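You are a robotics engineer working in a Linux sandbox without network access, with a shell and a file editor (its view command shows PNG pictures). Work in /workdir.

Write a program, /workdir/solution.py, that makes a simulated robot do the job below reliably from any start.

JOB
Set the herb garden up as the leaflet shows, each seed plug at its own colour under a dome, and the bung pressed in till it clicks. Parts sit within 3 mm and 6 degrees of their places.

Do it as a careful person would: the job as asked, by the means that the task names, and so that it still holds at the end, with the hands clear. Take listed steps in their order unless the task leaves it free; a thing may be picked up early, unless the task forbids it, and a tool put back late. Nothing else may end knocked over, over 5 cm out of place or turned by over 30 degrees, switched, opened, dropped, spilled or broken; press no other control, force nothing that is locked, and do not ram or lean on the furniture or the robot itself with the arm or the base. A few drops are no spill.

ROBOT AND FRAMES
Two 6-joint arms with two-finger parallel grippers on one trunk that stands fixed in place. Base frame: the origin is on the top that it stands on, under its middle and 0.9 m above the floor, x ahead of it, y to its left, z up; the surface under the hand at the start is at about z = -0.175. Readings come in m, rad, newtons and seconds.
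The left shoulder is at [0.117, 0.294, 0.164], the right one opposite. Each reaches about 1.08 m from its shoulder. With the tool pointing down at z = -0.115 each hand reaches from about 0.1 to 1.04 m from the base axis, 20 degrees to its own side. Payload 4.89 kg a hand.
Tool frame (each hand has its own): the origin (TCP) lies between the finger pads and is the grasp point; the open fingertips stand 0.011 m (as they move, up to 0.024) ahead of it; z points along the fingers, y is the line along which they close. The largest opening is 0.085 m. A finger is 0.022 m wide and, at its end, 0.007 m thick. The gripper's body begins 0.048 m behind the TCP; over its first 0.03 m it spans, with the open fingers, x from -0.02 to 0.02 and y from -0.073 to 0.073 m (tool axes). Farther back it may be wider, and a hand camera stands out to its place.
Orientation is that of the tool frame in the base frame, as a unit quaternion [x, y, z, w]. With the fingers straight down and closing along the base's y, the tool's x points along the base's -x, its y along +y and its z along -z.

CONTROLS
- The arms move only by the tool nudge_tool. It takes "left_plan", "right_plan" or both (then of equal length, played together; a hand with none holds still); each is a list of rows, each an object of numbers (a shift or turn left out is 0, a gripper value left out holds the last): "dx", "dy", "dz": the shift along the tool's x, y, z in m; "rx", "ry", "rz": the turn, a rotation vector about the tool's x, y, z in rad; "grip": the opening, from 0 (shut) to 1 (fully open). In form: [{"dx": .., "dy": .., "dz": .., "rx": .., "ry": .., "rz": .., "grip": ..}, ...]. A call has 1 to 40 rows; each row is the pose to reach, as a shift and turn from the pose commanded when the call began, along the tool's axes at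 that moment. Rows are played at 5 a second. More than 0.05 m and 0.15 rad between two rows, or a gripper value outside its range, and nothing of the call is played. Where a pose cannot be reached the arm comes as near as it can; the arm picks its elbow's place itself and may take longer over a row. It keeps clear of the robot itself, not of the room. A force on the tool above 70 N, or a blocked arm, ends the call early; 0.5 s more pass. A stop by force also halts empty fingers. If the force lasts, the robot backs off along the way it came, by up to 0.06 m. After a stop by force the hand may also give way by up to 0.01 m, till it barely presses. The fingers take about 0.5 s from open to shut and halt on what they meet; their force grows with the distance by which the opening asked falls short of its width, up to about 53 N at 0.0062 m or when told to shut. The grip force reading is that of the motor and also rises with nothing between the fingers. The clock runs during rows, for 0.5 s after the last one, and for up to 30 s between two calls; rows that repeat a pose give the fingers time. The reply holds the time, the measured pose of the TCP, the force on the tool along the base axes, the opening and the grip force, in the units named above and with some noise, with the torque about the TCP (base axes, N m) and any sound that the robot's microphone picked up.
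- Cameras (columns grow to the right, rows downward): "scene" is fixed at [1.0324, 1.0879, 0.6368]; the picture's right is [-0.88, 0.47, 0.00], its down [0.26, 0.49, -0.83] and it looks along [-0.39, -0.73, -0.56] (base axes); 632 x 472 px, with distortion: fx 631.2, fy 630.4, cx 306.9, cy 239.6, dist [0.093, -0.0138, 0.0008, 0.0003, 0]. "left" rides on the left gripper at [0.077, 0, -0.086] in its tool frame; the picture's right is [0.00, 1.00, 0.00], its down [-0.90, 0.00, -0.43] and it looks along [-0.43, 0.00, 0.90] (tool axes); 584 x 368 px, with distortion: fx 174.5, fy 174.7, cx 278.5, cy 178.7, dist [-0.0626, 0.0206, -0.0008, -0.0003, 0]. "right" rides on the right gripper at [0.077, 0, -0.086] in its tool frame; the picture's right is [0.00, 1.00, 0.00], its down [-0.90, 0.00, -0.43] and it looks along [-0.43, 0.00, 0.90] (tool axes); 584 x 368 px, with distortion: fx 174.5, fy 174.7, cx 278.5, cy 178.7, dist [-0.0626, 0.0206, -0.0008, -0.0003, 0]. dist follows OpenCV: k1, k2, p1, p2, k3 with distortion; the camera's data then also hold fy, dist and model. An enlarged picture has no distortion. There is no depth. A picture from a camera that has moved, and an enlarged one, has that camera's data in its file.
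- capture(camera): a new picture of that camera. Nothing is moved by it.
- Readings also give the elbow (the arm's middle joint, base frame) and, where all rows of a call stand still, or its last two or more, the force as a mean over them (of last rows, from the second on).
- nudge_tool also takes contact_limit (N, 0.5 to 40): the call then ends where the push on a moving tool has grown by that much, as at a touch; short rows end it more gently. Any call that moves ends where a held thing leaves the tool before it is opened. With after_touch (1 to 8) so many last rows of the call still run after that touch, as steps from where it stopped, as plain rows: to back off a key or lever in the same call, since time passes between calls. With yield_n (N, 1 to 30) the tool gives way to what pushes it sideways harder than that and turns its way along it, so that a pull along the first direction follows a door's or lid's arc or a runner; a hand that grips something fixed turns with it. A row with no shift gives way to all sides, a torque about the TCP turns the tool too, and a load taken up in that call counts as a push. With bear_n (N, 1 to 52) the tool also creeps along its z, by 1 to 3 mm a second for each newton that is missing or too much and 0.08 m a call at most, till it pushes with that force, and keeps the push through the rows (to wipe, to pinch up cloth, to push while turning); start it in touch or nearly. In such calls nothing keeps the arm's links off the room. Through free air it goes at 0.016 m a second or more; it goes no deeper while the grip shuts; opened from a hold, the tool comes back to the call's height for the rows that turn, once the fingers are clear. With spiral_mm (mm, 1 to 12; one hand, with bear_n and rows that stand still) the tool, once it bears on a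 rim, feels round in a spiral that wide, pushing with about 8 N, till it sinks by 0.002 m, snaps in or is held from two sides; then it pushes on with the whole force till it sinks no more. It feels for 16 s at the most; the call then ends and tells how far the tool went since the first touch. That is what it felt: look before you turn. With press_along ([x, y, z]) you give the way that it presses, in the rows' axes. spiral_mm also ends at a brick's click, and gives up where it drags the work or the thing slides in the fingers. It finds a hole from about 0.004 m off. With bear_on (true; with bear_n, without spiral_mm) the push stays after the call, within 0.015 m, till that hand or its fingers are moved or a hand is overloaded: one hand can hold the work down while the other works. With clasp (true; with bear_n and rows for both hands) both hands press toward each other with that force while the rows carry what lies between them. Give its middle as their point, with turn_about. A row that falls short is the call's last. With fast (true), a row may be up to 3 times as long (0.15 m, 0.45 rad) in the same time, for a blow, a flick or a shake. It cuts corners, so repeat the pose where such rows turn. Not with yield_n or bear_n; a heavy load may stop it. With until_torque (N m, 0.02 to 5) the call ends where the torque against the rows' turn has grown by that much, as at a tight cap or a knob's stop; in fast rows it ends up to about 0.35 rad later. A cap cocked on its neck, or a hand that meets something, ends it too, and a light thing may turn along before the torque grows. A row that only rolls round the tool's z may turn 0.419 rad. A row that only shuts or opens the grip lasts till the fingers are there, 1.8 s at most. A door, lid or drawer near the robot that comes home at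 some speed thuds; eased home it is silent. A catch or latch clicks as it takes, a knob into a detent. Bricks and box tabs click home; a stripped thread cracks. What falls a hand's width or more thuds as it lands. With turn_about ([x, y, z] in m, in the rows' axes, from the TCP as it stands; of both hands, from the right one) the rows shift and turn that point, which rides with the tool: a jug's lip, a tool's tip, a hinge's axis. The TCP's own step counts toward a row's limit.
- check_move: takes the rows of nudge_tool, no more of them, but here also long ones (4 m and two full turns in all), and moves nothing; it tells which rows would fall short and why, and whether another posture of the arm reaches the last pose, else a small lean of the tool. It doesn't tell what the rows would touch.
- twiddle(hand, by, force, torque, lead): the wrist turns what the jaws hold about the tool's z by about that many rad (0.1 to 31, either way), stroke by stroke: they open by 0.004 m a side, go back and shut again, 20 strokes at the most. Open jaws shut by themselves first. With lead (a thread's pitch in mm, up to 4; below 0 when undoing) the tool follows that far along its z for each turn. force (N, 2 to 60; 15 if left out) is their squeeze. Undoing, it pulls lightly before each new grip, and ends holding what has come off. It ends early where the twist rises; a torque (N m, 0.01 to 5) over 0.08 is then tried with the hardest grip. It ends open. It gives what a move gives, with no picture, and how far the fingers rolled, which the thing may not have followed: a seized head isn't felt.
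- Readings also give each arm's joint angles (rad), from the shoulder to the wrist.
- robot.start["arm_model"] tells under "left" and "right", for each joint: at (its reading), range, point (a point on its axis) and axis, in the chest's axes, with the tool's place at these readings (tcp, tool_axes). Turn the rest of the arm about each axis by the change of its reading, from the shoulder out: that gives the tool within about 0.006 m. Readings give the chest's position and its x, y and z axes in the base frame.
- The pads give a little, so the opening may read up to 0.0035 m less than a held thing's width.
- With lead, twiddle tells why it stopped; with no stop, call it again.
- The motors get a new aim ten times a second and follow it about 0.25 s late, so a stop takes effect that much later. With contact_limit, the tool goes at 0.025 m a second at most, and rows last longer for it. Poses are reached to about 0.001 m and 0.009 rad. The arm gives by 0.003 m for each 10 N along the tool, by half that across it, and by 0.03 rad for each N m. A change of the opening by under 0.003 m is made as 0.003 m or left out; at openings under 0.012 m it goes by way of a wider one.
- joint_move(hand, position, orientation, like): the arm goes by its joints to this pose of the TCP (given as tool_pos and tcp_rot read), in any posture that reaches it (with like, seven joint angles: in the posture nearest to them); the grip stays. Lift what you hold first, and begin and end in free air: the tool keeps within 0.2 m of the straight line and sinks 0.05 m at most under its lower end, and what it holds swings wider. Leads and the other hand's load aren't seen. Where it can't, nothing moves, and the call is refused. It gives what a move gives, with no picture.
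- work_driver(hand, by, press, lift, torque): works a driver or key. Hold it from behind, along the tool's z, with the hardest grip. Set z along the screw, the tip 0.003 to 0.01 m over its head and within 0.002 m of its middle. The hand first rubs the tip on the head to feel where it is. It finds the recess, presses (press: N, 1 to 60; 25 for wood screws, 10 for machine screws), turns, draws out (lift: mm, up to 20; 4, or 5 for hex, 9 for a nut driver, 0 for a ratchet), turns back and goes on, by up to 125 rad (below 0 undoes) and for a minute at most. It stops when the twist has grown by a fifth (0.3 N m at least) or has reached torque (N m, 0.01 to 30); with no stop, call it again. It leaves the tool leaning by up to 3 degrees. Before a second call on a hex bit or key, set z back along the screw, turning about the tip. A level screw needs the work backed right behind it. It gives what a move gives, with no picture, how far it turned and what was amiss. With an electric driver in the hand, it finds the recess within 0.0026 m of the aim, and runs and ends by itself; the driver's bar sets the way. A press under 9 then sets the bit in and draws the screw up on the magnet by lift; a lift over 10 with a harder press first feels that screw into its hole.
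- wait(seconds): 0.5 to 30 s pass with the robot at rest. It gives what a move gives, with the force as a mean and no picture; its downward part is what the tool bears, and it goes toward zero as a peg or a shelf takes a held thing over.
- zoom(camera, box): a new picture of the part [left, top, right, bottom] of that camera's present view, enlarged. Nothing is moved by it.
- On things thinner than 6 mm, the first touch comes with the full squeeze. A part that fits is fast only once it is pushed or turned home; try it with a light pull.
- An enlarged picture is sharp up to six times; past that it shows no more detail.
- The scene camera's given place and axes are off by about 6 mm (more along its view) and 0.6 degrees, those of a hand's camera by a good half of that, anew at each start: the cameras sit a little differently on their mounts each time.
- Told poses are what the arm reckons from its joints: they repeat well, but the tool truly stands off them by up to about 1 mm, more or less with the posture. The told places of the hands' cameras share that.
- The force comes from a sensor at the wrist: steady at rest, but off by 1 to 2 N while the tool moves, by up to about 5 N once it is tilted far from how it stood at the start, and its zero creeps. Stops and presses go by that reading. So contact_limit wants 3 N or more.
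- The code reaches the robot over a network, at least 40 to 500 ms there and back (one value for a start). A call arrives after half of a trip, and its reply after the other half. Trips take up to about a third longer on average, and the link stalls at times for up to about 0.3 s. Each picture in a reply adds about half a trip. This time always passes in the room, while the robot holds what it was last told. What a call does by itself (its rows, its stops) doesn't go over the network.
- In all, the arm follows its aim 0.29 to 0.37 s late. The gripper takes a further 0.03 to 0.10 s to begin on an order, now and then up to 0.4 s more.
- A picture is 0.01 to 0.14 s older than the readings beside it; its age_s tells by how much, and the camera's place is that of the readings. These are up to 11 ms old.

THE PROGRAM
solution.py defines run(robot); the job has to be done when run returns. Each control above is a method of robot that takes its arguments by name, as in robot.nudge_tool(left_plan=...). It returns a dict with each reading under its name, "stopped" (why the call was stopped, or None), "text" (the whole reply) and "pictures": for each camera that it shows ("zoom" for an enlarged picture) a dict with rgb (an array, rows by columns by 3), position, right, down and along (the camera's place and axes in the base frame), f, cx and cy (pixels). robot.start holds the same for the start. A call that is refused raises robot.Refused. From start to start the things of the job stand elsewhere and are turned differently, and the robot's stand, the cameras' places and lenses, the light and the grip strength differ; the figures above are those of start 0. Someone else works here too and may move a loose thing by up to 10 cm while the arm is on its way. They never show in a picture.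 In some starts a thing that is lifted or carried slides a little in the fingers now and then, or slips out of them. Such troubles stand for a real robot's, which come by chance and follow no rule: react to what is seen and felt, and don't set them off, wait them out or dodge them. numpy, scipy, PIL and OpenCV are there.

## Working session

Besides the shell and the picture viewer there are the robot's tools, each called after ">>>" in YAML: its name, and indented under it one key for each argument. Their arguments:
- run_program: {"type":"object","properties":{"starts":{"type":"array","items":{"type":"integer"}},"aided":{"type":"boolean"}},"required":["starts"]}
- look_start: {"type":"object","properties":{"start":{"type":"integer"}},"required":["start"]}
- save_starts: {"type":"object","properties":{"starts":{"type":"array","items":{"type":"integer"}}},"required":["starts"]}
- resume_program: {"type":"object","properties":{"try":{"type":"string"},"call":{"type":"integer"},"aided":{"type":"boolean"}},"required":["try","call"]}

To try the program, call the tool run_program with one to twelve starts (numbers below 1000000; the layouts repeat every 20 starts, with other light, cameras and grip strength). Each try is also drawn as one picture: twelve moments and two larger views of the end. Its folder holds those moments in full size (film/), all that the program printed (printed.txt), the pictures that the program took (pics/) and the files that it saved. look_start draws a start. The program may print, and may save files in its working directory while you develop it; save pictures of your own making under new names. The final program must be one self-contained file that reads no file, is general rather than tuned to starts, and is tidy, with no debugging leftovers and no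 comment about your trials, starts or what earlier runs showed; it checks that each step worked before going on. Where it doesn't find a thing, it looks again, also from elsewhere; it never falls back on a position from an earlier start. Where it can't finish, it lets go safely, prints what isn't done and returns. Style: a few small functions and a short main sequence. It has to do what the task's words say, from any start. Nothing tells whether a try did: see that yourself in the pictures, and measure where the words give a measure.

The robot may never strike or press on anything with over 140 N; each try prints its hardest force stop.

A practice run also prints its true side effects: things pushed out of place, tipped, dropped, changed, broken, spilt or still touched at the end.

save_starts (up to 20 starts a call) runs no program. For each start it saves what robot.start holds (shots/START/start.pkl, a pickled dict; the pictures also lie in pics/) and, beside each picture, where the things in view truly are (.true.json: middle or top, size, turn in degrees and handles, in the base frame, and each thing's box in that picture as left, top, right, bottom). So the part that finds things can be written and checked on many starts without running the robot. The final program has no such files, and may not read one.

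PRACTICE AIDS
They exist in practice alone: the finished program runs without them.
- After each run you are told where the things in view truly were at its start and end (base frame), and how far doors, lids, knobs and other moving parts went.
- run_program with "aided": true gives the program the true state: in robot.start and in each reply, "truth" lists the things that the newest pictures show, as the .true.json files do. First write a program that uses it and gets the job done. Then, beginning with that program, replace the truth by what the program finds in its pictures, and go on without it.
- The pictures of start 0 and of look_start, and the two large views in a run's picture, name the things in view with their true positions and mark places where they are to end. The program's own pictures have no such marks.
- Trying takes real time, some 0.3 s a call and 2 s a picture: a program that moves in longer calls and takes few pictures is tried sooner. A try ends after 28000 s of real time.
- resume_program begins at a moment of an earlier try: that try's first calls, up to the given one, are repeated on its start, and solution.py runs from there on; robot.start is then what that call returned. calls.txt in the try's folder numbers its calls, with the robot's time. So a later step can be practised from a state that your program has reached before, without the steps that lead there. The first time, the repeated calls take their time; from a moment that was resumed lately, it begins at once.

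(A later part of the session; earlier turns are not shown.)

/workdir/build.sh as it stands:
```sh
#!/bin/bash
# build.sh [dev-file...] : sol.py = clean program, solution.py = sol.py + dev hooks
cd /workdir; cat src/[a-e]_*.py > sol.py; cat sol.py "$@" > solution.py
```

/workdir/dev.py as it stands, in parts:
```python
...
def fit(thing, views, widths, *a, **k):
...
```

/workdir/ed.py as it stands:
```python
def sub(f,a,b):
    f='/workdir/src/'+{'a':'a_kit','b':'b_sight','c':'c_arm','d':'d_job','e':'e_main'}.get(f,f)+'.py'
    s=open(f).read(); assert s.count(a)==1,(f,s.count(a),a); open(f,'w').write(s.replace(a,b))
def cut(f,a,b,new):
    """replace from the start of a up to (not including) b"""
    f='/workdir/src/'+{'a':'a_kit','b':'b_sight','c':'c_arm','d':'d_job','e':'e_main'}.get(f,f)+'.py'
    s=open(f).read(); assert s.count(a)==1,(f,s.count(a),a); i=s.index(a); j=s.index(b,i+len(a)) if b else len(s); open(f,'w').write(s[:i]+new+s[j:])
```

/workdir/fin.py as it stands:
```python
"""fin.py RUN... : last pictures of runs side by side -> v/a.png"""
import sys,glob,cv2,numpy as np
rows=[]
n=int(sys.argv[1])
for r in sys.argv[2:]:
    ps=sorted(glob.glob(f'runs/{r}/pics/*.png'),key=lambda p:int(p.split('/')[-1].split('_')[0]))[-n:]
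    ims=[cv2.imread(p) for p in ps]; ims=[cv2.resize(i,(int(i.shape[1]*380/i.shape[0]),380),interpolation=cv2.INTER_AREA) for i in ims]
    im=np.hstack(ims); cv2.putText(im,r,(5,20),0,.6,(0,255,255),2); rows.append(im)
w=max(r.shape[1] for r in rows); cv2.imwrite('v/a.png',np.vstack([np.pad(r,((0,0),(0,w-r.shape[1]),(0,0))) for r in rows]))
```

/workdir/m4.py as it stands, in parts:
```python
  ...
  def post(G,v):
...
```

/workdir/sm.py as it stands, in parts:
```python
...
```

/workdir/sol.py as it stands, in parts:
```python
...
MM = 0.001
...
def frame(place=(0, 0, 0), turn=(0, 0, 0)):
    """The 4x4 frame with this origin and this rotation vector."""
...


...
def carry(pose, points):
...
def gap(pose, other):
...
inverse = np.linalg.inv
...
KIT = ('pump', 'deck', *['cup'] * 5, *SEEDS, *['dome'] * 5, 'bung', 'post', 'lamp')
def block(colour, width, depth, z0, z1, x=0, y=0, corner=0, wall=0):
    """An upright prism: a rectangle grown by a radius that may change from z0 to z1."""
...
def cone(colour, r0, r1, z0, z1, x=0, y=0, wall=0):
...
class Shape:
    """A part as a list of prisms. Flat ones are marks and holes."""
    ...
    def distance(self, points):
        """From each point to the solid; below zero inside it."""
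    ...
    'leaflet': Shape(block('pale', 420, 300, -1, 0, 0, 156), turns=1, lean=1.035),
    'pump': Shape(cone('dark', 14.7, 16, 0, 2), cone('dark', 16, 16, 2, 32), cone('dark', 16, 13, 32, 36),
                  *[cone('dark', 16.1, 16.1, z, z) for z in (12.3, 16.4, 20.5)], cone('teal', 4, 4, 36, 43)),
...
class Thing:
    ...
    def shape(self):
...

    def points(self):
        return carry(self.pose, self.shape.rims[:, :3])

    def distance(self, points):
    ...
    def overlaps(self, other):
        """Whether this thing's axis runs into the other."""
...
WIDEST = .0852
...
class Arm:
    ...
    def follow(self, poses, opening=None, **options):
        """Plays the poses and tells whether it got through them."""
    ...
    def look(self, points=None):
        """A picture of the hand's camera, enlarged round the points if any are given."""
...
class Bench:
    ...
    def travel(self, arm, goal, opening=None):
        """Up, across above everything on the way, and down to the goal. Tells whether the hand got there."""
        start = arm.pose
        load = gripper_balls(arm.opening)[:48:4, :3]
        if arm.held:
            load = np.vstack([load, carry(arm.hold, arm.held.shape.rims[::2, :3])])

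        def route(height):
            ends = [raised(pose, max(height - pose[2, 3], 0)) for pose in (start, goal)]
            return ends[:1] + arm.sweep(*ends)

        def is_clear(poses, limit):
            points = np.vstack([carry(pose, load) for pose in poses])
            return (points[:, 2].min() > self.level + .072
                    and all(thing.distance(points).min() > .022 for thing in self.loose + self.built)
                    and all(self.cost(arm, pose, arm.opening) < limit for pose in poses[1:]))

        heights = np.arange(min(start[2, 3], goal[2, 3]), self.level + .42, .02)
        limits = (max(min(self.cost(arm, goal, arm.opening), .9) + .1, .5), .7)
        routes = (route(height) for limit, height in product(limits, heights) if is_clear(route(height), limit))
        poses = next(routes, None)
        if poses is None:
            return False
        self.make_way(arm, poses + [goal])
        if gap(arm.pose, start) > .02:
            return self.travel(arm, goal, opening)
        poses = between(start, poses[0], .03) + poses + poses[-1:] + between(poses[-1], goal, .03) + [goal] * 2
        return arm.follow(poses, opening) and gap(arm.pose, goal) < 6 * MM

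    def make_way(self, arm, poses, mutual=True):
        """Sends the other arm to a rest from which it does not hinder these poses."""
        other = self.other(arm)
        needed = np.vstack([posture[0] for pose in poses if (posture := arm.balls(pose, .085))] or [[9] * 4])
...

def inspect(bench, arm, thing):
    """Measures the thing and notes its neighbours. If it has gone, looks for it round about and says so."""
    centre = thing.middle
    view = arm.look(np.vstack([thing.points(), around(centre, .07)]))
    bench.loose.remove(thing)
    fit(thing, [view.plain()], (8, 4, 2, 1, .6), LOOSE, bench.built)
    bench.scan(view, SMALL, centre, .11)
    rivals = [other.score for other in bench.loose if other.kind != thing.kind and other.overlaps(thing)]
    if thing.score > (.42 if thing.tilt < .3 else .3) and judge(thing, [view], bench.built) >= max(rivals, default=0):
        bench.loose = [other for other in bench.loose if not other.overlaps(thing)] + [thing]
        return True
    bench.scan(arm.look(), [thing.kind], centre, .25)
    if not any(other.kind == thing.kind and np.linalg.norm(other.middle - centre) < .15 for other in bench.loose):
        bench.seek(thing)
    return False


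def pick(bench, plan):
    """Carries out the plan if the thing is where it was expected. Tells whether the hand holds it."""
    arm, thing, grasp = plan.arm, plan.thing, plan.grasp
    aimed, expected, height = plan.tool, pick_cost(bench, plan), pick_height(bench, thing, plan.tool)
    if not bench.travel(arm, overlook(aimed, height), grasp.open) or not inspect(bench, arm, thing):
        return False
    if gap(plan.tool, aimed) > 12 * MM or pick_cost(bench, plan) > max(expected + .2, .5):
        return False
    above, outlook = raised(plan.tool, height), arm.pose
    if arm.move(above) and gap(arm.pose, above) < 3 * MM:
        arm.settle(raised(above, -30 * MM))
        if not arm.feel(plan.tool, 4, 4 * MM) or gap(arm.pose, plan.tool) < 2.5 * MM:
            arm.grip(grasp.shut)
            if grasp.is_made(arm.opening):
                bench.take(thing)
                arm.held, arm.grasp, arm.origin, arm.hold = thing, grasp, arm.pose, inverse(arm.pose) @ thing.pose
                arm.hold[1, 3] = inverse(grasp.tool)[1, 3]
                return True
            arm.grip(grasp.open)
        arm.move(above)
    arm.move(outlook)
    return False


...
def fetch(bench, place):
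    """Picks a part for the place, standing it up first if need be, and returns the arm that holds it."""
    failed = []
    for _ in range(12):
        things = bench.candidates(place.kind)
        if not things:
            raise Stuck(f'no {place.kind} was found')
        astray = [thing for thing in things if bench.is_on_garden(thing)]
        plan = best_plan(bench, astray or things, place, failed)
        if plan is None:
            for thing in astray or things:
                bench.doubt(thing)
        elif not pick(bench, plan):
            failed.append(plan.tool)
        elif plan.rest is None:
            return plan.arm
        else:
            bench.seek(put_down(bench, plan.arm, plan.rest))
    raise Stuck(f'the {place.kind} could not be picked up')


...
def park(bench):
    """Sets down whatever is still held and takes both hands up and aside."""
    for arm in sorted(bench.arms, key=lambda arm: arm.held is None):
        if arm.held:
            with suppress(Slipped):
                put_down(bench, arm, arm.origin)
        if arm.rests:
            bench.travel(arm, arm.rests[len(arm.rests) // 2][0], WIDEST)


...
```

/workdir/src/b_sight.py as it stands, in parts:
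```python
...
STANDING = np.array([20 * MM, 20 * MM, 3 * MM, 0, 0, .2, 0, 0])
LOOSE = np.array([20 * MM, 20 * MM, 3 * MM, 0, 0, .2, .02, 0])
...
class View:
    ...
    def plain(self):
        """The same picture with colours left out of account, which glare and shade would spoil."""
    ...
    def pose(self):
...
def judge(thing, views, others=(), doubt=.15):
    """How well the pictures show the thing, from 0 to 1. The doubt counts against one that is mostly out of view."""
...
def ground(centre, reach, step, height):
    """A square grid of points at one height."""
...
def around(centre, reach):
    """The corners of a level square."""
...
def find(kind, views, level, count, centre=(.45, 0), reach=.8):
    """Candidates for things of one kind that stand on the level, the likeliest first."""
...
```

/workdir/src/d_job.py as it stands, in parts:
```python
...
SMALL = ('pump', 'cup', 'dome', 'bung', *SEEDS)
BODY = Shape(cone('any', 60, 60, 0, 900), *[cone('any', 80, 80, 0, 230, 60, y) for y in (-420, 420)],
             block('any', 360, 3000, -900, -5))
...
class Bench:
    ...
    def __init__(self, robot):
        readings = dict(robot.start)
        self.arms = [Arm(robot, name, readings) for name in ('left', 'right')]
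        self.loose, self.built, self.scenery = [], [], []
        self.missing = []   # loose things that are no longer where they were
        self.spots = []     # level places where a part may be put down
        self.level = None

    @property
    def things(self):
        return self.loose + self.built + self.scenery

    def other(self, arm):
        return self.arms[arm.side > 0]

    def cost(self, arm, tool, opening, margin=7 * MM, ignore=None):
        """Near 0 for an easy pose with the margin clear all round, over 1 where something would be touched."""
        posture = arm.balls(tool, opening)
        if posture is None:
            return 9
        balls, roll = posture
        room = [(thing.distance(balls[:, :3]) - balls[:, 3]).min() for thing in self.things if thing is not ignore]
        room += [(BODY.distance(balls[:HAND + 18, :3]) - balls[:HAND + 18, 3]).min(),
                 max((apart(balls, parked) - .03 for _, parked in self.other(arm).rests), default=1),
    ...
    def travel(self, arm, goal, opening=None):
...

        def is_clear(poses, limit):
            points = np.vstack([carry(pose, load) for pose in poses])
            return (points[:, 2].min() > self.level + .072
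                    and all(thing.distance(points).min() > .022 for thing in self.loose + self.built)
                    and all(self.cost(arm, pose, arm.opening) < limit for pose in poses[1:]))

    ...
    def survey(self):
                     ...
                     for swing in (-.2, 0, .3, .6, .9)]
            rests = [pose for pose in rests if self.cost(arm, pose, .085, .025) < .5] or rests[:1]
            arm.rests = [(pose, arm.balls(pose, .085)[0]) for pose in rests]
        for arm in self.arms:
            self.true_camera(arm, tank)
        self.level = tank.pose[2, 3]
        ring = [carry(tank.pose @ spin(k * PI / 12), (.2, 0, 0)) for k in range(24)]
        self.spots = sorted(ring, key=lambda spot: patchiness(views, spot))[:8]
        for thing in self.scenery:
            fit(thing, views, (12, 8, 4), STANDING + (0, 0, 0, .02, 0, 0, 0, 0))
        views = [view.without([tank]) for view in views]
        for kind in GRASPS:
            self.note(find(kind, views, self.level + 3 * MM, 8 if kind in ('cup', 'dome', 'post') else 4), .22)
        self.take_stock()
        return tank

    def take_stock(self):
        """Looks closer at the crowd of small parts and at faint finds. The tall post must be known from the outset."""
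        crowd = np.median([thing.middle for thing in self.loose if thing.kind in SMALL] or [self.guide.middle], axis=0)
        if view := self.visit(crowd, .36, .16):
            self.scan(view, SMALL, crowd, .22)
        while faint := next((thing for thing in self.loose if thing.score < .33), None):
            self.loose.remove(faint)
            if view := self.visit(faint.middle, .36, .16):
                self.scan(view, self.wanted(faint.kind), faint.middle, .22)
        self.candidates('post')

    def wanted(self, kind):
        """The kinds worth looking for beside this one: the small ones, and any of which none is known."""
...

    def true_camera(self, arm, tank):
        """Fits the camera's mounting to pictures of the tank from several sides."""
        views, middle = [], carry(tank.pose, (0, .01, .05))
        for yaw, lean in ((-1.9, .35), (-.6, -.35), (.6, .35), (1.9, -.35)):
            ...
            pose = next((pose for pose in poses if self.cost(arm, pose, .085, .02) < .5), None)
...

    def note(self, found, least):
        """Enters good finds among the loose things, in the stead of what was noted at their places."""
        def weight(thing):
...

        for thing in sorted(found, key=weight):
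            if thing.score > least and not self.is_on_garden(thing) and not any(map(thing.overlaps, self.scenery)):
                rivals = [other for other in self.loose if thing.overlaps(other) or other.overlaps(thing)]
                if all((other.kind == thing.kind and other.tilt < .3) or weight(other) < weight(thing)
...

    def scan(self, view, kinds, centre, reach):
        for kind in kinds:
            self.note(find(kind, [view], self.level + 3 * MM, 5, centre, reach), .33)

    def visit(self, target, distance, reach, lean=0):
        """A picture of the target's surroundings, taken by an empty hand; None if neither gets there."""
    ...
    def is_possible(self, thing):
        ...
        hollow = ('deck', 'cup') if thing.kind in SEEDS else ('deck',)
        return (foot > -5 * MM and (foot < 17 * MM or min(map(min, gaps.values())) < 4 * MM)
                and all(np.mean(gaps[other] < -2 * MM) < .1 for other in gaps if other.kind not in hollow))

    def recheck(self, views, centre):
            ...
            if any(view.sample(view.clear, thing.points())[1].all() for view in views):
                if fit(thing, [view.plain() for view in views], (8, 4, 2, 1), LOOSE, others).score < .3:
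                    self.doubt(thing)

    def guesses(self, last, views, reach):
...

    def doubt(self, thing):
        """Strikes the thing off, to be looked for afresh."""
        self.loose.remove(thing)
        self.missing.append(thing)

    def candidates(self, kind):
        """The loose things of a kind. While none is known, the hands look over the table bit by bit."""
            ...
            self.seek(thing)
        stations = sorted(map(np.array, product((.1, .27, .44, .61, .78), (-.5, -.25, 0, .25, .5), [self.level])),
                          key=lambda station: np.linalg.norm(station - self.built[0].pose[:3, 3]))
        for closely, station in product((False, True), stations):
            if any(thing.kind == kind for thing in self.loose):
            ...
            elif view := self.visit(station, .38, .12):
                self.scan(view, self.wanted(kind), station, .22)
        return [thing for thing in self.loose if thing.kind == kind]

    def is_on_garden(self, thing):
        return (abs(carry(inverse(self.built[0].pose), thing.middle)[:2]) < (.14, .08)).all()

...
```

```bash
cd /workdir && python - <<'E'
from ed import *
sub('a','''    'pump': Shape(cone('dark', 14.7''','''    'lee': Shape(block('any', 480, 400, -10, 40, 0, 225), turns=1),     # the ground that the leaflet hides
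    'pump': Shape(cone('dark', 14.7''')
sub('a','''    def points(self):
        return carry(self.pose, self.shape.rims[:, :3])
''','''    @property
    def is_plain(self):
        """Whether it was seen clearly enough to count. Straight edges of any kind are easily taken for a post."""
        return self.score > (.5 if self.kind == 'post' else .33)

    def points(self):
        return carry(self.pose, self.shape.rims[:, :3])
''')
sub('a','is_plain','is_clear')
sub('d','''        for thing in self.scenery:
            fit(thing, views, (12, 8, 4), STANDING + (0, 0, 0, .02, 0, 0, 0, 0))
''','''        for leaflet in self.scenery[:1]:
            fit(leaflet, views, (12, 8, 4), STANDING + (0, 0, 0, .02, 0, 0, 0, 0))
            self.scenery.append(Thing('lee', leaflet.pose @ inverse(leaflet.shape.stance)))
''')
sub('d','''            self.note(find(kind, views, self.level + 3 * MM, 8 if kind in ('cup', 'dome', 'post') else 4), .22)
''','''            found = find(kind, views, self.level + 3 * MM, 8 if kind in ('cup', 'dome', 'post') else 4)
            self.note(thing for thing in found if thing.score > .22)
''')
cut('d','''        while faint := next(''','''    def true_camera''','''        faint = [thing for thing in self.loose if not thing.is_clear]
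        self.loose = [thing for thing in self.loose if thing.is_clear]
        for thing in sorted(faint, key=lambda thing: -thing.score):
            if thing.kind in self.lacking and (view := self.visit(thing.middle, .36, .16)):
                self.scan(view, self.lacking, thing.middle, .22)
        self.candidates('post')

    @property
    def lacking(self):
        return Counter(KIT) - Counter(thing.kind for thing in self.loose + self.built)

''')
sub('d','''    def note(self, found, least):
        """Enters good finds among the loose things, in the stead of what was noted at their places."""''','''    def note(self, found):
        """Enters finds among the loose things, in the stead of what was noted at their places."""''')
sub('d','''            if thing.score > least and not self.is_on_garden(thing) and not any(map(thing.overlaps, self.scenery)):
''','''            if self.is_in_range(thing.middle) and not self.is_on_garden(thing):
''')
sub('d','''            self.note(find(kind, [view], self.level + 3 * MM, 5, centre, reach), .33)
''','''            self.note(thing for thing in find(kind, [view], self.level + 3 * MM, 5, centre, reach) if thing.is_clear)
''')
sub('d','''    def is_on_garden(self, thing):''','''    def is_in_range(self, point, reach=.6):
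        """Whether the point is on the open table round the tank."""
        return (np.linalg.norm(point - self.built[0].pose[:3, 3]) < reach
                and all(thing.distance(np.r_[point[:2], self.level + .02]) > 0 for thing in self.scenery))

    def is_on_garden(self, thing):''')
sub('d','''        return (foot > -5 * MM and (foot < 17 * MM or min(map(min, gaps.values())) < 4 * MM)
''','''        is_borne = foot < 17 * MM or min(map(min, gaps.values())) < 4 * MM
        return (is_borne and foot > -5 * MM and self.is_in_range(thing.middle)
''')
sub('d','''                if fit(thing, [view.plain() for view in views], (8, 4, 2, 1), LOOSE, others).score < .3:
                    self.doubt(thing)
''','''                seen = fit(copy(thing), [view.plain() for view in views], (8, 4, 2, 1), LOOSE, others)
                if seen.score > .3:
                    thing.pose = seen.pose
                else:
                    self.doubt(thing)
''')
sub('d','''        """Strikes the thing off, to be looked for afresh."""
        self.loose.remove(thing)
        self.missing.append(thing)
''','''        """Strikes the thing off. Unless it may have been a false find, it will be looked for afresh."""
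        self.loose.remove(thing)
        if thing.score > .5 or thing.tilt > .3:
            self.missing.append(thing)
''')
sub('d','''        stations = sorted(map(np.array, product((.1, .27, .44, .61, .78), (-.5, -.25, 0, .25, .5), [self.level])),
                          key=lambda station: np.linalg.norm(station - self.built[0].pose[:3, 3]))
''','''        centre = self.built[0].pose[:3, 3]
        stations = sorted(ground(centre, .42, .21, self.level).reshape(-1, 3), key=lambda at: np.linalg.norm(at - centre))
        stations = [station for station in stations if self.is_in_range(station, .5) and station[0] > 0]
''')
sub('d',"self.scan(view, self.wanted(kind), station, .22)","self.scan(view, self.lacking, station, .22)")
cut('e','def inspect(','def pick(','''def inspect(bench, arm, thing):
    """Measures the thing and notes its neighbours. If it has gone, looks for it round about and says so."""
    last, centre = copy(thing), thing.middle
    view = arm.look(np.vstack([thing.points(), around(centre, .07)]))
    bench.loose.remove(thing)
    fit(thing, [view.plain()], (8, 4, 2, 1, .6), LOOSE, bench.built)
    bench.scan(view, SMALL, centre, .11)
    rivals = [other.score for other in bench.loose if other.kind != thing.kind and other.overlaps(thing)]
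    if thing.score > (.42 if thing.tilt < .3 else .3) and judge(thing, [view], bench.built) >= max(rivals, default=0):
        bench.loose = [other for other in bench.loose if not other.overlaps(thing)] + [thing]
        return True
    bench.scan(arm.look(), [thing.kind], centre, .25)
    if not any(other.kind == thing.kind and np.linalg.norm(other.middle - centre) < .15 for other in bench.loose):
        bench.miss(last)
    return False


''')
sub('d','''    def doubt(self, thing):
        """Strikes the thing off. Unless it may have been a false find, it will be looked for afresh."""
        self.loose.remove(thing)
        if thing.score > .5 or thing.tilt > .3:
''','''    def miss(self, thing):
        """Strikes the thing off. Unless it may have been a false find, it will be looked for afresh."""
        self.loose = [other for other in self.loose if other is not thing]
        if thing.score > .5 or thing.tilt > .3:
''')
sub('d','self.doubt(thing)','self.miss(thing)'); sub('e','bench.doubt(thing)','bench.miss(thing)')
E
./build.sh dev.py; awk 'length>120{print FILENAME": "FNR": "length": "$0}' src/*.py; python -c "import sol"; grep -n "is_clear\|doubt\|wanted" src/*.py; grep -n "def candidates" -A24 src/d_job.py
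```

```text
src/d_job.py: 247: 122:         stations = sorted(ground(centre, .42, .21, self.level).reshape(-1, 3), key=lambda at: np.linalg.norm(at - centre))
src/a_kit.py:221:    def is_clear(self):
src/b_sight.py:166:def judge(thing, views, others=(), doubt=.15):
src/b_sight.py:167:    """How well the pictures show the thing, from 0 to 1. The doubt counts against one that is mostly out of view."""
src/b_sight.py:173:    return total[0] / (total[1] + doubt * len(views))
src/d_job.py:52:        def is_clear(poses, limit):
src/d_job.py:60:        routes = (route(height) for limit, height in product(limits, heights) if is_clear(route(height), limit))
src/d_job.py:123:        faint = [thing for thing in self.loose if not thing.is_clear]
src/d_job.py:124:        self.loose = [thing for thing in self.loose if thing.is_clear]
src/d_job.py:159:            self.note(thing for thing in find(kind, [view], self.level + 3 * MM, 5, centre, reach) if thing.is_clear)
241:    def candidates(self, kind):
242-        """The loose things of a kind. While none is known, the hands look over the table bit by bit."""
243-        for thing in [thing for thing in self.missing if thing.kind == kind]:
244-            self.missing.remove(thing)
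245-            self.seek(thing)
246-        centre = self.built[0].pose[:3, 3]
247-        stations = sorted(ground(centre, .42, .21, self.level).reshape(-1, 3), key=lambda at: np.linalg.norm(at - centre))
248-        stations = [station for station in stations if self.is_in_range(station, .5) and station[0] > 0]
249-        for closely, station in product((False, True), stations):
250-            if any(thing.kind == kind for thing in self.loose):
251-                break
252-            if closely:
253-                self.seek(Thing(kind, frame(station)))
254-            elif view := self.visit(station, .38, .12):
255-                self.scan(view, self.lacking, station, .22)
256-        return [thing for thing in self.loose if thing.kind == kind]
257-
258-    def is_in_range(self, point, reach=.6):
259-        """Whether the point is on the open table round the tank."""
260-        return (np.linalg.norm(point - self.built[0].pose[:3, 3]) < reach
261-                and all(thing.distance(np.r_[point[:2], self.level + .02]) > 0 for thing in self.scenery))
262-
263-    def is_on_garden(self, thing):
264-        return (abs(carry(inverse(self.built[0].pose), thing.middle)[:2]) < (.14, .08)).all()
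265-
```

```bash
cd /workdir && python - <<'E'
from ed import *
sub('a',"block('any', 480, 400, -10, 40, 0, 225)","block('any', 480, 400, -10, 25, 0, 200)")
sub('a','def is_clear(self)','def is_distinct(self)')
sub('d',"if not thing.is_clear]","if not thing.is_distinct]")
sub('d',"if thing.is_clear]","if thing.is_distinct]")
sub('d','''            self.note(thing for thing in find(kind, [view], self.level + 3 * MM, 5, centre, reach) if thing.is_clear)
''','''            found = find(kind, [view], self.level + 3 * MM, 5, centre, reach)
            self.note(thing for thing in found if thing.is_distinct)
''')
cut('d','''        centre = self.built[0].pose[:3, 3]
        stations''','''        for closely''','''        centre = self.built[0].pose[:3, 3]
        stations = [spot for spot in ground(centre, .42, .21, self.level).reshape(-1, 3) if self.is_in_range(spot, .5)]
        stations.sort(key=lambda spot: np.linalg.norm(spot - centre))
''')
sub('d',"self.visit(station, .38, .12)","self.visit(station, .38, .16)")
cut('d','''        return (np.linalg.norm(point - self.built[0].pose[:3, 3]) < reach''','''    def is_on_garden''','''        spot = np.r_[point[:2], self.level + .01]
        return (np.linalg.norm(spot - self.built[0].pose[:3, 3]) < reach and spot[0] > -.05
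                and all(solid.distance(spot) > 0 for solid in (BODY, *self.scenery)))

''')
E
./build.sh dev.py; awk 'length>120{print FILENAME": "FNR": "length": "$0}' src/*.py; python -c "import sol"; sed -n 84,135p src/d_job.py; sed -n '/== pump/,/== deck/p' runs/023_start51/dev.txt | tail -32 | cut -c1-170;  sed -n '/== purple/,/== blue/p' runs/023_start51/dev.txt | cut -c1-170; sed -n '/== bung/,/SEEK 2/p' runs/023_start51/dev.txt | cut -c1-170
```

```text
        """Finds the table, the leaflet and the tank, trues both cameras and notes the loose parts."""
        guess, views = self.arms[0].pose[2, 3] - .32, []
        for arm in self.arms:
            top = raised(arm.pose, .1)
            for yaw in (0, -1.4, 1.4):
                arm.move(top @ spin(yaw))
                views.append(arm.look())
        self.level = table_height(views, guess) - 4 * MM
        self.scenery = [thing for thing in find('leaflet', views, self.level, 20)
                        if thing.score > .25 and thing.pose[0, 3] > .12][:1]
        tank = next(iter(find('tank', views, self.level, 3)), None)
        if tank is None:
            raise Stuck('the tank was not found')
        self.built = [tank]
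        for arm in self.arms:
            rests = [frame(arm.base * (1, 1, 0), (0, 0, arm.side * swing)) @ pointing((.44, 0, self.level + .4), 0)
                     for swing in (-.2, 0, .3, .6, .9)]
            rests = [pose for pose in rests if self.cost(arm, pose, .085, .025) < .5] or rests[:1]
            arm.rests = [(pose, arm.balls(pose, .085)[0]) for pose in rests]
        for arm in self.arms:
            self.true_camera(arm, tank)
        self.level = tank.pose[2, 3]
        ring = [carry(tank.pose @ spin(k * PI / 12), (.2, 0, 0)) for k in range(24)]
        self.spots = sorted(ring, key=lambda spot: patchiness(views, spot))[:8]
        for leaflet in self.scenery[:1]:
            fit(leaflet, views, (12, 8, 4), STANDING + (0, 0, 0, .02, 0, 0, 0, 0))
            self.scenery.append(Thing('lee', leaflet.pose @ inverse(leaflet.shape.stance)))
        views = [view.without([tank]) for view in views]
        for kind in GRASPS:
            found = find(kind, views, self.level + 3 * MM, 8 if kind in ('cup', 'dome', 'post') else 4)
            self.note(thing for thing in found if thing.score > .22)
        self.take_stock()
        return tank

    def take_stock(self):
        """Looks closer at the crowd of small parts and at faint finds. The tall post must be known from the outset."""
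        crowd = np.median([thing.middle for thing in self.loose if thing.kind in SMALL] or [self.guide.middle], axis=0)
        if view := self.visit(crowd, .36, .16):
            self.scan(view, SMALL, crowd, .22)
        faint = [thing for thing in self.loose if not thing.is_distinct]
        self.loose = [thing for thing in self.loose if thing.is_distinct]
        for thing in sorted(faint, key=lambda thing: -thing.score):
            if thing.kind in self.lacking and (view := self.visit(thing.middle, .36, .16)):
                self.scan(view, self.lacking, thing.middle, .22)
        self.candidates('post')

    @property
    def lacking(self):
        return Counter(KIT) - Counter(thing.kind for thing in self.loose + self.built)

    def true_camera(self, arm, tank):
        """Fits the camera's mounting to pictures of the tank from several sides."""
  loose leaflet (497.2 -100.6 4.4) y-90 t59.3 0.67
  plan cost 0.39 left (206.7 306.9 2.4) y0 t0.0 tool [213.1 305.2 47.5] y-15 l20 of 1 
  fit inspect pump [18] (206.7 307.7 2.6) y0 t0.0 s0.78 moved [0.0 0.8 0.2] [0.0 0.0 0.0] 
  #63 t194 left contact_limit=4 [212.7 305.6 59.3] F [-0.1 0.7 1.2] open 41.2 0.1 touch 
  plan cost 0.49 left (206.7 307.7 2.6) y0 t0.0 tool [211.4 303.0 47.7] y-45 l20 of 1 
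  fit inspect pump [19] (206.5 307.6 2.1) y0 t0.0 s0.78 moved [-0.2 -0.1 -0.5] [0.0 0.0 0.0] 
  #72 t211 left contact_limit=4 [211.6 302.7 47.4] F [0.0 0.6 0.2] open 41.2 0.1  
  #73 t212 left  [211.6 302.7 47.5] F [-0.2 0.5 0.3] open 31.9 19.9  
  #74 t214 left  [212.8 299.1 147.2] F [-0.1 0.4 -0.1] open 26.0 0.2 the held thing left the tool 
  fit recheck lamp [20] (186.4 443.7 4.2) y88 t0.0 s0.23 moved [0.1 0.3 -0.1] [0.0 0.0 -0.0] 
  fit recheck bung [20] (190.4 378.1 4.8) y0 t0.0 s0.73 moved [-0.1 -0.3 0.6] [0.0 0.0 0.0] 
  SEEK 0 pump [20] [212.2 312.8 22.3] t165 0.71 | [212.5 312.9 24.0] t164 0.71
    CLOSE 1 pump [21] [214.8 313.2 25.2] t2 0.74 | [211.0 314.3 19.4] t161 0.66
  plan cost 0.40 left (214.1 313.1 3.8) y-0 t1.8 tool [222.1 313.3 48.6] y0 l22 of 1 
  fit inspect pump [22] (214.4 312.8 3.2) y-0 t1.8 s0.80 moved [0.3 -0.2 -0.5] [-0.0 0.0 -0.0] 
  #85 t249 left contact_limit=4 [223.2 312.8 87.0] F [-0.2 0.7 0.3] open 41.2 0.0 touch 
  plan cost 0.43 left (214.4 312.8 3.2) y-0 t1.8 tool [219.1 307.3 48.2] y-60 l21 of 1 
  fit inspect pump [23] (216.4 308.6 2.9) y-0 t1.8 s0.78 moved [2.1 -4.2 -0.4] [-0.0 0.0 -0.0] 
  #94 t266 left contact_limit=4 [221.4 303.4 48.0] F [0.2 0.3 0.5] open 41.2 0.0  
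  #95 t268 left  [221.4 303.4 48.0] F [0.2 0.4 0.4] open 31.6 20.1  
  #97 t274 left  [203.5 42.2 93.3] F [0.2 0.3 -0.5] open 31.6 19.4  
  hold pump [24] (200.1 45.6 48.4) y15 t2.1 s0.64 moved [1.3 -0.9 0.4] [-1.6 -0.9 0.0]
  #99 t276 left contact_limit=8 [203.7 41.9 71.2] F [-0.1 0.8 -0.5] open 31.6 20.0  
  #103 t283 left contact_limit=5 [204.6 41.6 56.0] F [-0.1 0.7 0.8] open 31.6 20.0 touch 
  eased pump True off [0.7 -0.3 -1.5]
  #104 t284 left  [204.6 41.5 56.0] F [-0.1 0.6 0.3] open 40.9 0.1  
  fit sits_right pump [25] (199.7 47.4 12.8) y15 t0.9 s0.78 moved [0.3 1.0 -0.0] [0.9 0.4 0.0] 
  fit sits_right pump [25] (200.1 47.0 12.9) y15 t0.0 s0.75 moved [0.4 -0.4 0.0] [0.0 0.0 0.0] 
  sits pump True in tank (-59.2 0.4 12.0) y0 t0.0
  fit regard tank [26] (258.2 63.3 0.9) y15 t0.0 s0.74 moved [0.2 -0.0 0.0] [0.0 0.0 -0.0] 
  fit regard tank [26] (258.3 63.3 0.9) y15 t0.0 s0.74 moved [0.0 -0.0 0.0] [0.0 0.0 0.0] 
== deck (0, 0, 62) cpu 95 call 109
== purple (0, 0, 3) cpu 148 call 300
  plan cost 0.25 right (59.2 -157.7 3.9) y0 t0.0 tool [61.6 -155.2 71.9] y45 l10 of 1 
  plan cost 0.28 right (59.2 -157.7 3.9) y0 t0.0 tool [56.2 -156.0 71.9] y150 l10 of 1 
  plan cost 0.29 right (59.2 -157.7 3.9) y0 t0.0 tool [56.2 -156.0 71.9] y-30 l-10 of 1 
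  plan cost 0.36 right (59.2 -157.7 3.9) y0 t0.0 tool [62.6 -157.7 71.9] y-0 l10 of 1 
  #302 t716 right  [87.6 -138.0 127.4] F [0.3 -0.5 -0.5] open 26.3 0.1  
  fit inspect purple [55] (59.0 -156.5 3.7) y0 t0.0 s0.65 moved [-0.2 1.1 -0.3] [0.0 0.0 0.0] 
  #308 t725 right contact_limit=4 [62.2 -156.6 72.2] F [0.0 -0.5 0.3] open 26.0 0.1  
  #309 t726 right  [62.2 -156.7 72.3] F [0.0 -0.4 0.6] open 14.8 10.0  
  hold purple [56] (221.4 26.2 103.8) y60 t0.3 s0.48 moved [-0.3 -0.4 -1.1] [-0.0 0.3 0.0]
  fit track deck [56] (258.3 62.3 62.9) y16 t0.0 s0.56/0.86 moved [-0.6 -0.1 0.0] [0.0 0.0 0.3] 
  fit measure cup [56] (221.3 25.2 38.9) y16 t0.0 s0.76 moved [-0.3 -0.2 0.0] [0.0 0.0 -0.0] 
  #312 t733 right contact_limit=8 [222.8 28.3 155.3] F [-0.1 -0.5 0.2] open 14.8 10.3  
  #316 t742 right contact_limit=5 [222.9 27.8 115.7] F [0.3 -0.7 0.7] open 14.8 10.6 touch 
  #317 t744 right contact_limit=10 [223.0 28.0 115.5] F [0.6 -0.8 0.5] open 14.8 10.0 touch 
  #318 t762 right bear_n=10 spiral_mm=3 [222.6 27.1 109.4] F [2.4 -1.5 7.2] open 15.1 10.7  !! {'the right tool went since the first touch': [-0.0008, -0.0012, -0.006]}
  eased purple True off [-0.6 -0.8 -2.2]
  #319 t763 right  [222.5 27.1 109.4] F [0.6 -0.8 0.2] open 26.3 0.1  
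  fit track deck [57] (258.2 62.2 62.9) y15 t0.0 s0.64/0.86 moved [-0.1 -0.1 0.0] [0.0 0.0 -0.3] 
  fit sits_right purple [57] (221.6 25.0 43.4) y15 t0.4 s0.82 moved [0.6 -0.2 1.5] [-0.1 0.4 0.0] 
  fit sits_right purple [57] (221.1 24.8 41.9) y15 t0.0 s0.70 moved [-0.5 -0.2 0.0] [0.0 0.0 -0.0] 
  sits purple True in tank (-45.0 -26.8 41.0) y-0 t0.0
== blue (0, 0, 3) cpu 160 call 322
== bung (100, -38, 0) cpu 218 call 446
  plan cost 0.57 left (192.6 374.1 5.0) y0 t0.0 tool [203.1 374.1 43.0] y-0 l32 of 1 REST [217.0 307.6 40.1] y-0 l32
  fit inspect bung [76] (185.7 362.7 6.5) y0 t0.0 s0.68 moved [-6.8 -11.4 1.5] [0.0 0.0 0.0] 
  plan cost 0.66 left (185.7 362.7 6.5) y0 t0.0 tool [194.8 357.4 44.5] y-30 l32 of 1 REST [423.9 338.0 40.6] y-0 l32
  fit inspect bung [77] (184.7 360.4 6.1) y0 t0.0 s0.78 moved [-1.0 -2.3 -0.3] [0.0 0.0 0.0] 
  #459 t1091 left contact_limit=4 [193.6 354.9 43.8] F [0.3 1.1 0.7] open 30.8 0.1  
  #460 t1092 left  [193.6 354.8 43.8] F [0.4 1.1 0.4] open 20.7 35.6  
  #461 t1095 left  [357.0 332.8 123.8] F [0.4 1.2 0.4] open 12.3 0.1 the held thing left the tool !! {'heard': 'thud'}
  fit recheck lamp [78, 79] (325.2 424.8 4.2) y-93 t0.0 s0.47 moved [-5.0 -13.0 -0.3] [0.0 0.0 -0.8] 
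  SEEK 2 bung [78, 79] [321.3 381.9 11.4] t1 0.61 | [321.7 380.1 12.5] t30 0.40
```

```bash
cd /workdir && python - <<'E'
from ed import *
sub('a','''    'pump': Shape(cone('dark', 14.7''','''    'obstacle': Shape(cone('any', 60, 60, -400, 0)),                    # something unseen that a hand has met
    'pump': Shape(cone('dark', 14.7''')
sub('d','''        return arm.follow(poses, opening) and gap(arm.pose, goal) < 6 * MM
''','''        arm.follow(poses, opening)
        if 'passed its limit' in (arm.readings['stopped'] or ''):
            self.scenery.append(Thing('obstacle', frame(arm.pose[:3, 3])))
        return gap(arm.pose, goal) < 6 * MM
''')
sub('e',"arm.rests[len(arm.rests) // 2][0], WIDEST)","arm.rests[len(arm.rests) // 2][0])")
sub('e',"for _ in range(12):","for _ in range(16):")
E
./build.sh dev.py; awk 'length>120{print FILENAME": "FNR": "length": "$0}' src/*.py; python -c "import sol"
```

```text
(no output)
```

>>> run_program:
  starts: [71,30,35,36]

```text
start 71: the program ran to its end; ended at 1618 s after 592 calls; force stops 0; side effects: none; picture: runs/024_start71/film.png
truly, at the start (base frame, m): herb garden tank middle [0.253, 0.08, 0.035], turned 15.0 degrees; little water pump middle [0.206, 0.308, 0.026], turned -92.0 degrees; planting deck middle [0.412, 0.4, 0.017], turned -92.0 degrees; black net cup middle [0.446, -0.109, 0.025], turned -90.0 degrees; basil seed plug middle [0.372, -0.237, 0.031], turned -90.0 degrees; clear sprouting dome middle [0.446, -0.301, 0.021], turned -90.0 degrees; black net cup middle [0.446, -0.237, 0.025], turned -90.0 degrees; chive seed plug middle [0.059, -0.157, 0.027], turned 56.0 degrees; clear sprouting dome middle [0.372, -0.109, 0.021], turned -90.0 degrees; black net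 cup middle [0.372, -0.173, 0.025], turned -90.0 degrees; dill seed plug middle [0.446, -0.173, 0.031], turned -90.0 degrees; clear sprouting dome middle [0.298, -0.237, 0.021], turned -90.0 degrees; black net cup middle [0.372, -0.301, 0.025], turned -90.0 degrees; mint seed plug middle [0.27, -0.181, 0.031], turned -34.0 degrees; clear sprouting dome middle [0.224, -0.109, 0.021], turned -90.0 degrees; black net cup middle [0.298, -0.109, 0.025], turned -90.0 degrees
truly, at the end (base frame, m): herb garden tank middle [0.253, 0.08, 0.035], turned 15.0 degrees; little water pump middle [0.2, 0.049, 0.034], turned 27.0 degrees; planting deck middle [0.257, 0.064, 0.075], turned 15.0 degrees; black net cup middle [0.161, 0.062, 0.059], turned -59.0 degrees; basil seed plug middle [0.162, 0.061, 0.069], turned -90.0 degrees; clear sprouting dome middle [0.221, 0.026, 0.088], turned -74.0 degrees; black net cup middle [0.339, 0.112, 0.059], turned -44.0 degrees; chive seed plug middle [0.22, 0.026, 0.069], turned 76.0 degrees; clear sprouting dome middle [0.251, 0.087, 0.088], turned -59.0 degrees; black net cup middle [0.22, 0.026, 0.059], turned -45.0 degrees; dill seed plug middle [0.251, 0.088, 0.069], turned -45.0 degrees; clear sprouting dome middle [0.34, 0.113, 0.088], turned -60.0 degrees; black net cup middle [0.251, 0.087, 0.059], turned -30.0 degrees; mint seed plug middle [0.309, 0.052, 0.069], turned -18.0 degrees; clear sprouting dome middle [0.162, 0.062, 0.088], turned -75.0 degrees; black net cup middle [0.309, 0.052, 0.059], turned -73.0 degrees
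real 2662 s cpu 275 s

start 30: the program ran to its end; ended at 1187 s after 470 calls; force stops 0; side effects: none; picture: runs/024_start30/film.png
truly, at the start (base frame, m): herb garden tank middle [0.528, -0.051, -0.14], turned 149.0 degrees; little water pump middle [0.628, -0.264, -0.149], turned 86.0 degrees; planting deck middle [0.418, -0.348, -0.158], turned 86.0 degrees; black net cup middle [0.404, 0.159, -0.15], turned 90.0 degrees; basil seed plug middle [0.478, 0.287, -0.144], turned 90.0 degrees; clear sprouting dome middle [0.404, 0.351, -0.154], turned 90.0 degrees; black net cup middle [0.404, 0.287, -0.15], turned 90.0 degrees; chive seed plug middle [0.613, 0.261, -0.144], turned 5.0 degrees; clear sprouting dome middle [0.478, 0.159, -0.154], turned 90.0 degrees; black net cup middle [0.478, 0.223, -0.15], turned 90.0 degrees; dill seed plug middle [0.404, 0.223, -0.144], turned 90.0 degrees; clear sprouting dome middle [0.552, 0.287, -0.154], turned 90.0 degrees; black net cup middle [0.478, 0.351, -0.15], turned 90.0 degrees; mint seed plug middle [0.552, 0.223, -0.144], turned 90.0 degrees; clear sprouting dome middle [0.626, 0.159, -0.154], turned 90.0 degrees; black net cup middle [0.552, 0.159, -0.15], turned 90.0 degrees
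truly, at the end (base frame, m): herb garden tank middle [0.528, -0.051, -0.14], turned 149.0 degrees; little water pump middle [0.589, -0.068, -0.141], turned 69.0 degrees; planting deck middle [0.538, -0.036, -0.1], turned 149.0 degrees; black net cup middle [0.512, 0.009, -0.116], turned 74.0 degrees; basil seed plug middle [0.605, -0.105, -0.106], turned 58.0 degrees; clear sprouting dome middle [0.606, -0.105, -0.087], turned 41.0 degrees; black net cup middle [0.526, -0.057, -0.116], turned 58.0 degrees; chive seed plug middle [0.591, -0.038, -0.106], turned -26.0 degrees; clear sprouting dome middle [0.448, -0.01, -0.087], turned 75.0 degrees; black net cup middle [0.447, -0.01, -0.116], turned 74.0 degrees; dill seed plug middle [0.525, -0.057, -0.106], turned 73.0 degrees; clear sprouting dome middle [0.512, 0.009, -0.087], turned 59.0 degrees; black net cup middle [0.605, -0.105, -0.116], turned 42.0 degrees; mint seed plug middle [0.513, 0.009, -0.106], turned 59.0 degrees; clear sprouting dome middle [0.592, -0.038, -0.087], turned 75.0 degrees; black net cup middle [0.591, -0.037, -0.116], turned 75.0 degrees
real 1993 s cpu 158 s

start 35: the program ran to its end; ended at 1118 s after 496 calls; force stops 0; side effects: none; picture: runs/024_start35/film.png
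truly, at the start (base frame, m): herb garden tank middle [0.577, 0.033, -0.14], turned 5.0 degrees; little water pump middle [0.62, -0.2, -0.149], turned 94.0 degrees; planting deck middle [0.426, -0.314, -0.158], turned 94.0 degrees; black net cup middle [0.404, 0.209, -0.15], turned 90.0 degrees; basil seed plug middle [0.478, 0.337, -0.144], turned 90.0 degrees; clear sprouting dome middle [0.404, 0.401, -0.154], turned 90.0 degrees; black net cup middle [0.404, 0.337, -0.15], turned 90.0 degrees; chive seed plug middle [0.657, 0.297, -0.144], turned -67.0 degrees; clear sprouting dome middle [0.478, 0.209, -0.154], turned 90.0 degrees; black net cup middle [0.478, 0.273, -0.15], turned 90.0 degrees; dill seed plug middle [0.404, 0.273, -0.144], turned 90.0 degrees; clear sprouting dome middle [0.552, 0.337, -0.154], turned 90.0 degrees; black net cup middle [0.478, 0.401, -0.15], turned 90.0 degrees; mint seed plug middle [0.552, 0.273, -0.144], turned 90.0 degrees; clear sprouting dome middle [0.626, 0.209, -0.154], turned 90.0 degrees; black net cup middle [0.552, 0.209, -0.15], turned 90.0 degrees
truly, at the end (base frame, m): herb garden tank middle [0.577, 0.033, -0.14], turned 5.0 degrees; little water pump middle [0.517, 0.011, -0.141], turned 174.0 degrees; planting deck middle [0.579, 0.015, -0.1], turned 5.0 degrees; black net cup middle [0.628, -0.006, -0.116], turned 82.0 degrees; basil seed plug middle [0.485, 0.03, -0.106], turned 65.0 degrees; clear sprouting dome middle [0.485, 0.031, -0.087], turned 49.0 degrees; black net cup middle [0.577, 0.039, -0.116], turned 49.0 degrees; chive seed plug middle [0.536, -0.015, -0.106], turned -85.0 degrees; clear sprouting dome middle [0.536, -0.014, -0.087], turned 95.0 degrees; black net cup middle [0.669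, 0.048, -0.116], turned 65.0 degrees; dill seed plug middle [0.577, 0.039, -0.106], turned 65.0 degrees; clear sprouting dome middle [0.578, 0.039, -0.087], turned 50.0 degrees; black net cup middle [0.485, 0.03, -0.116], turned 45.0 degrees; mint seed plug middle [0.628, -0.006, -0.106], turned 65.0 degrees; clear sprouting dome middle [0.669, 0.048, -0.087], turned 80.0 degrees; black net cup middle [0.535, -0.014, -0.116], turned 83.0 degrees
real 1903 s cpu 192 s

start 36: the program ran to its end; ended at 1360 s after 579 calls; force stops 1, the hardest at 70 N; side effects: none; picture: runs/024_start36/film.png
truly, at the start (base frame, m): herb garden tank middle [0.565, 0.043, -0.14], turned -26.0 degrees; little water pump middle [0.635, -0.165, -0.149], turned 89.0 degrees; planting deck middle [0.431, -0.262, -0.158], turned 89.0 degrees; black net cup middle [0.404, 0.259, -0.15], turned 90.0 degrees; basil seed plug middle [0.478, 0.387, -0.144], turned 90.0 degrees; clear sprouting dome middle [0.404, 0.451, -0.154], turned 90.0 degrees; black net cup middle [0.404, 0.387, -0.15], turned 90.0 degrees; chive seed plug middle [0.626, 0.387, -0.144], turned 90.0 degrees; clear sprouting dome middle [0.478, 0.259, -0.154], turned 90.0 degrees; black net cup middle [0.478, 0.323, -0.15], turned 90.0 degrees; dill seed plug middle [0.404, 0.323, -0.144], turned 90.0 degrees; clear sprouting dome middle [0.552, 0.387, -0.154], turned 90.0 degrees; black net cup middle [0.478, 0.451, -0.15], turned 90.0 degrees; mint seed plug middle [0.552, 0.323, -0.144], turned 90.0 degrees; clear sprouting dome middle [0.626, 0.259, -0.154], turned 90.0 degrees; black net cup middle [0.552, 0.259, -0.15], turned 90.0 degrees
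truly, at the end (base frame, m): herb garden tank middle [0.565, 0.043, -0.14], turned -26.0 degrees; little water pump middle [0.503, 0.054, -0.141], turned 77.0 degrees; planting deck middle [0.557, 0.027, -0.1], turned -26.0 degrees; black net cup middle [0.587, -0.017, -0.116], turned 64.0 degrees; basil seed plug middle [0.485, 0.088, -0.106], turned 50.0 degrees; clear sprouting dome middle [0.568, 0.048, -0.087], turned 79.0 degrees; black net cup middle [0.485, 0.089, -0.116], turned 49.0 degrees; chive seed plug middle [0.505, 0.022, -0.106], turned 48.0 degrees; clear sprouting dome middle [0.587, -0.017, -0.087], turned 64.0 degrees; black net cup middle [0.568, 0.048, -0.116], turned 64.0 degrees; dill seed plug middle [0.567, 0.048, -0.106], turned 64.0 degrees; clear sprouting dome middle [0.65, 0.008, -0.087], turned 49.0 degrees; black net cup middle [0.504, 0.023, -0.116], turned 33.0 degrees; mint seed plug middle [0.588, -0.016, -0.106], turned 64.0 degrees; clear sprouting dome middle [0.504, 0.022, -0.087], turned 64.0 degrees; black net cup middle [0.65, 0.008, -0.116], turned 64.0 degrees
real 2312 s cpu 266 s
```

```bash
cd /workdir; python sm.py 024_start71 024_start30 024_start35 024_start36 | cut -c1-190; python fin.py 1 024_start71 024_start30 024_start35 024_start36
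```

```text
##### 024_start71
== pump (-60, 0, 12) cpu 60 call 45
  plan cost 0.87 left (205.4 306.0 2.5) y0 t0.0 tool [205.4 292.1 42.8] y-90 l46 of 1 REST [128.4 202.8 40.3] y-0 l46
  SEEK 0 pump [17, 18] [114.5 203.1 22.4] t3 0.71 | [104.5 203.0 17.1] t131 0.39
    CLOSE 1 pump [19] [115.4 203.3 21.9] t1 0.75 | [115.8 203.4 21.9] t1 0.74
  plan cost 0.41 right (115.0 203.4 0.4) y90 t1.1 tool [118.2 200.9 44.3] y-45 l11 of 1
  #80 t278 right  [118.7 199.7 142.9] F [0.0 0.2 -0.3] open 26.9 0.1 the held thing left the tool
  SEEK 2 pump [21] [99.2 186.7 17.5] t160 0.68 | [99.6 188.3 20.2] t161 0.65
    CLOSE 3 pump [22] [101.9 189.4 21.6] t2 0.75 | [102.3 189.5 21.4] t0 0.75
  plan cost 0.26 left (101.3 189.4 0.1) y-0 t1.8 tool [103.5 186.3 44.1] y-75 l10 of 1
  sits pump True in tank (-60.0 1.7 12.0) y0 t0.0
== purple (0, 0, 3) cpu 155 call 300
  #322 t890 right bear_n=10 spiral_mm=3 [221.1 26.7 107.0] F [0.3 2.0 7.3] open 14.8 12.1  !! {'the right tool went since the first touch': [0.0004, -0.0021, -0.0052]}
== bung (100, -38, 0) cpu 196 call 453
  plan cost 0.81 left (190.0 378.9 3.4) y0 t0.0 tool [200.3 389.1 38.2] y45 l46 of 1 REST [424.1 339.3 38.6] y-0 l46
  #460 t1234 left  [217.6 413.7 123.3] F [-1.6 3.7 0.1] open 30.8 0.1  !! {'left hand out of reach, approached as far as the arm can': "row 3 (row 3: the arm would meet t
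  plan cost 0.89 left (189.7 377.5 3.5) y0 t0.0 tool [203.6 381.3 38.4] y15 l46 of 1 REST [424.1 339.3 38.6] y-0 l46
  SEEK 4 bung [80, 81] [409.0 339.7 14.4] t0 0.67 | [408.9 339.7 14.2] t0 0.66
    CLOSE 5 bung [82, 83] [409.4 339.9 14.7] t0 0.70 | [409.4 339.9 14.7] t0 0.70
  plan cost 0.08 left (409.4 339.9 3.5) y-0 t0.5 tool [409.2 339.9 40.6] y15 l-0 of 1
  sits bung True in tank (99.8 -38.4 62.0) y0 t0.0
== post (0, 83, 45) cpu 236 call 507
  #516 t1388 left  [271.7 298.2 210.7] F [0.0 0.7 0.3] open 8.2 0.2 the held thing left the tool
  SEEK 6 post [88, 89] [317.7 374.3 10.8] t89 0.74 | [316.5 373.1 12.6] t89 0.70
    CLOSE 7 post [90, 91] [318.6 371.6 12.6] t90 0.74 | [318.6 371.6 13.0] t90 0.74
  plan cost 0.97 left (256.7 333.3 12.1) y-52 t89.6 tool [367.6 401.8 30.6] y32 l46 of 1
  #545 t1497 left bear_n=10 spiral_mm=3 [249.8 148.5 177.0] F [0.0 3.1 0.6] open 16.0 41.7 it sank and bears again, or is held from two sides !! {'the left tool went sinc
  sits post True in tank (1.0 81.9 45.0) y0 t0.0
== lamp (0, 0, 125) cpu 270 call 553
END t 1618 tank (256.8 63.7 -0.0) y15 t0.0
##### 024_start30
== lamp (0, 0, 125) cpu 156 call 442
END t 1186 tank (538.0 -36.1 -174.8) y149 t0.0
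##### 024_start35
== lamp (0, 0, 125) cpu 152 call 442
  #452 t989 right  [511.1 -342.7 -61.9] F [0.1 1.3 0.1] open 20.7 0.1 the held thing left the tool
  SEEK 0 lamp [76, 77] [551.6 -340.6 -157.1] t1 0.73 | [551.6 -340.6 -157.1] t1 0.73
    CLOSE 1 lamp [78, 79] [551.6 -340.8 -157.3] t1 0.72 | [551.6 -341.0 -157.3] t1 0.72
  plan cost 0.04 right (509.2 -343.1 -169.5) y93 t1.1 tool [509.7 -343.0 -140.9] y3 l1 of 1
  sits lamp True in tank (-0.8 81.4 170.0) y0 t0.1
END t 1118 tank (577.5 16.0 -174.3) y5 t0.0
##### 024_start36
== bung (100, -38, 0) cpu 144 call 396
  plan cost 0.19 right (692.5 -341.2 -170.6) y0 t0.0 tool [692.5 -341.2 -133.5] y-75 l0 of 1
  SEEK 0 bung [75, 76] [690.1 -339.6 -166.2] t6 0.48 | [689.7 -339.8 -164.6] t6 0.46
    CLOSE 1 bung [77, 78] [690.5 -339.5 -164.5] t89 0.51 | [690.5 -339.5 -164.4] t88 0.51
  plan cost 1.17 right (679.4 -340.3 -164.7) y-0 t88.6 tool [708.4 -338.2 -148.8] y4 l46 of 1 REST [682.7 -349.1 -141.2] y45 l-43
  plan cost 1.76 right (678.0 -341.0 -167.7) y0 t88.6 tool [689.1 -340.1 -148.3] y-85 l-0 of 1 REST [693.5 -338.3 -140.4] y-45 l0
  plan cost 1.80 right (679.0 -340.9 -167.8) y-0 t88.6 tool [690.1 -340.1 -148.4] y94 l0 of 1 REST [693.5 -338.3 -140.4] y-0 l0
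  SEEK 2 bung [82, 83] [693.5 -339.2 -163.6] t90 0.63 | [693.2 -339.2 -163.9] t21 0.41
    CLOSE 3 bung [84, 85] [693.9 -338.9 -164.1] t91 0.52 | [693.9 -338.9 -164.1] t91 0.52
  plan cost 1.10 right (694.0 -327.7 -163.9) y82 t91.1 tool [693.8 -351.3 -146.9] y90 l-32 of 1 REST [705.8 -350.7 -147.4] y-45 l60
  SEEK 4 bung [87, 88] [694.6 -339.0 -163.0] t1 0.71 | [694.6 -339.1 -163.0] t1 0.71
    CLOSE 5 bung [89, 90] [695.1 -338.8 -164.0] t0 0.69 | [695.1 -338.8 -164.0] t0 0.69
  plan cost 0.11 right (695.2 -338.8 -175.1) y-0 t0.4 tool [695.0 -338.7 -138.0] y-0 l-0 of 1
  sits bung True in tank (99.8 -38.7 62.0) y-0 t0.0
== lamp (0, 0, 125) cpu 264 call 549
END t 1360 tank (556.4 28.1 -174.7) y-25 t0.0
```

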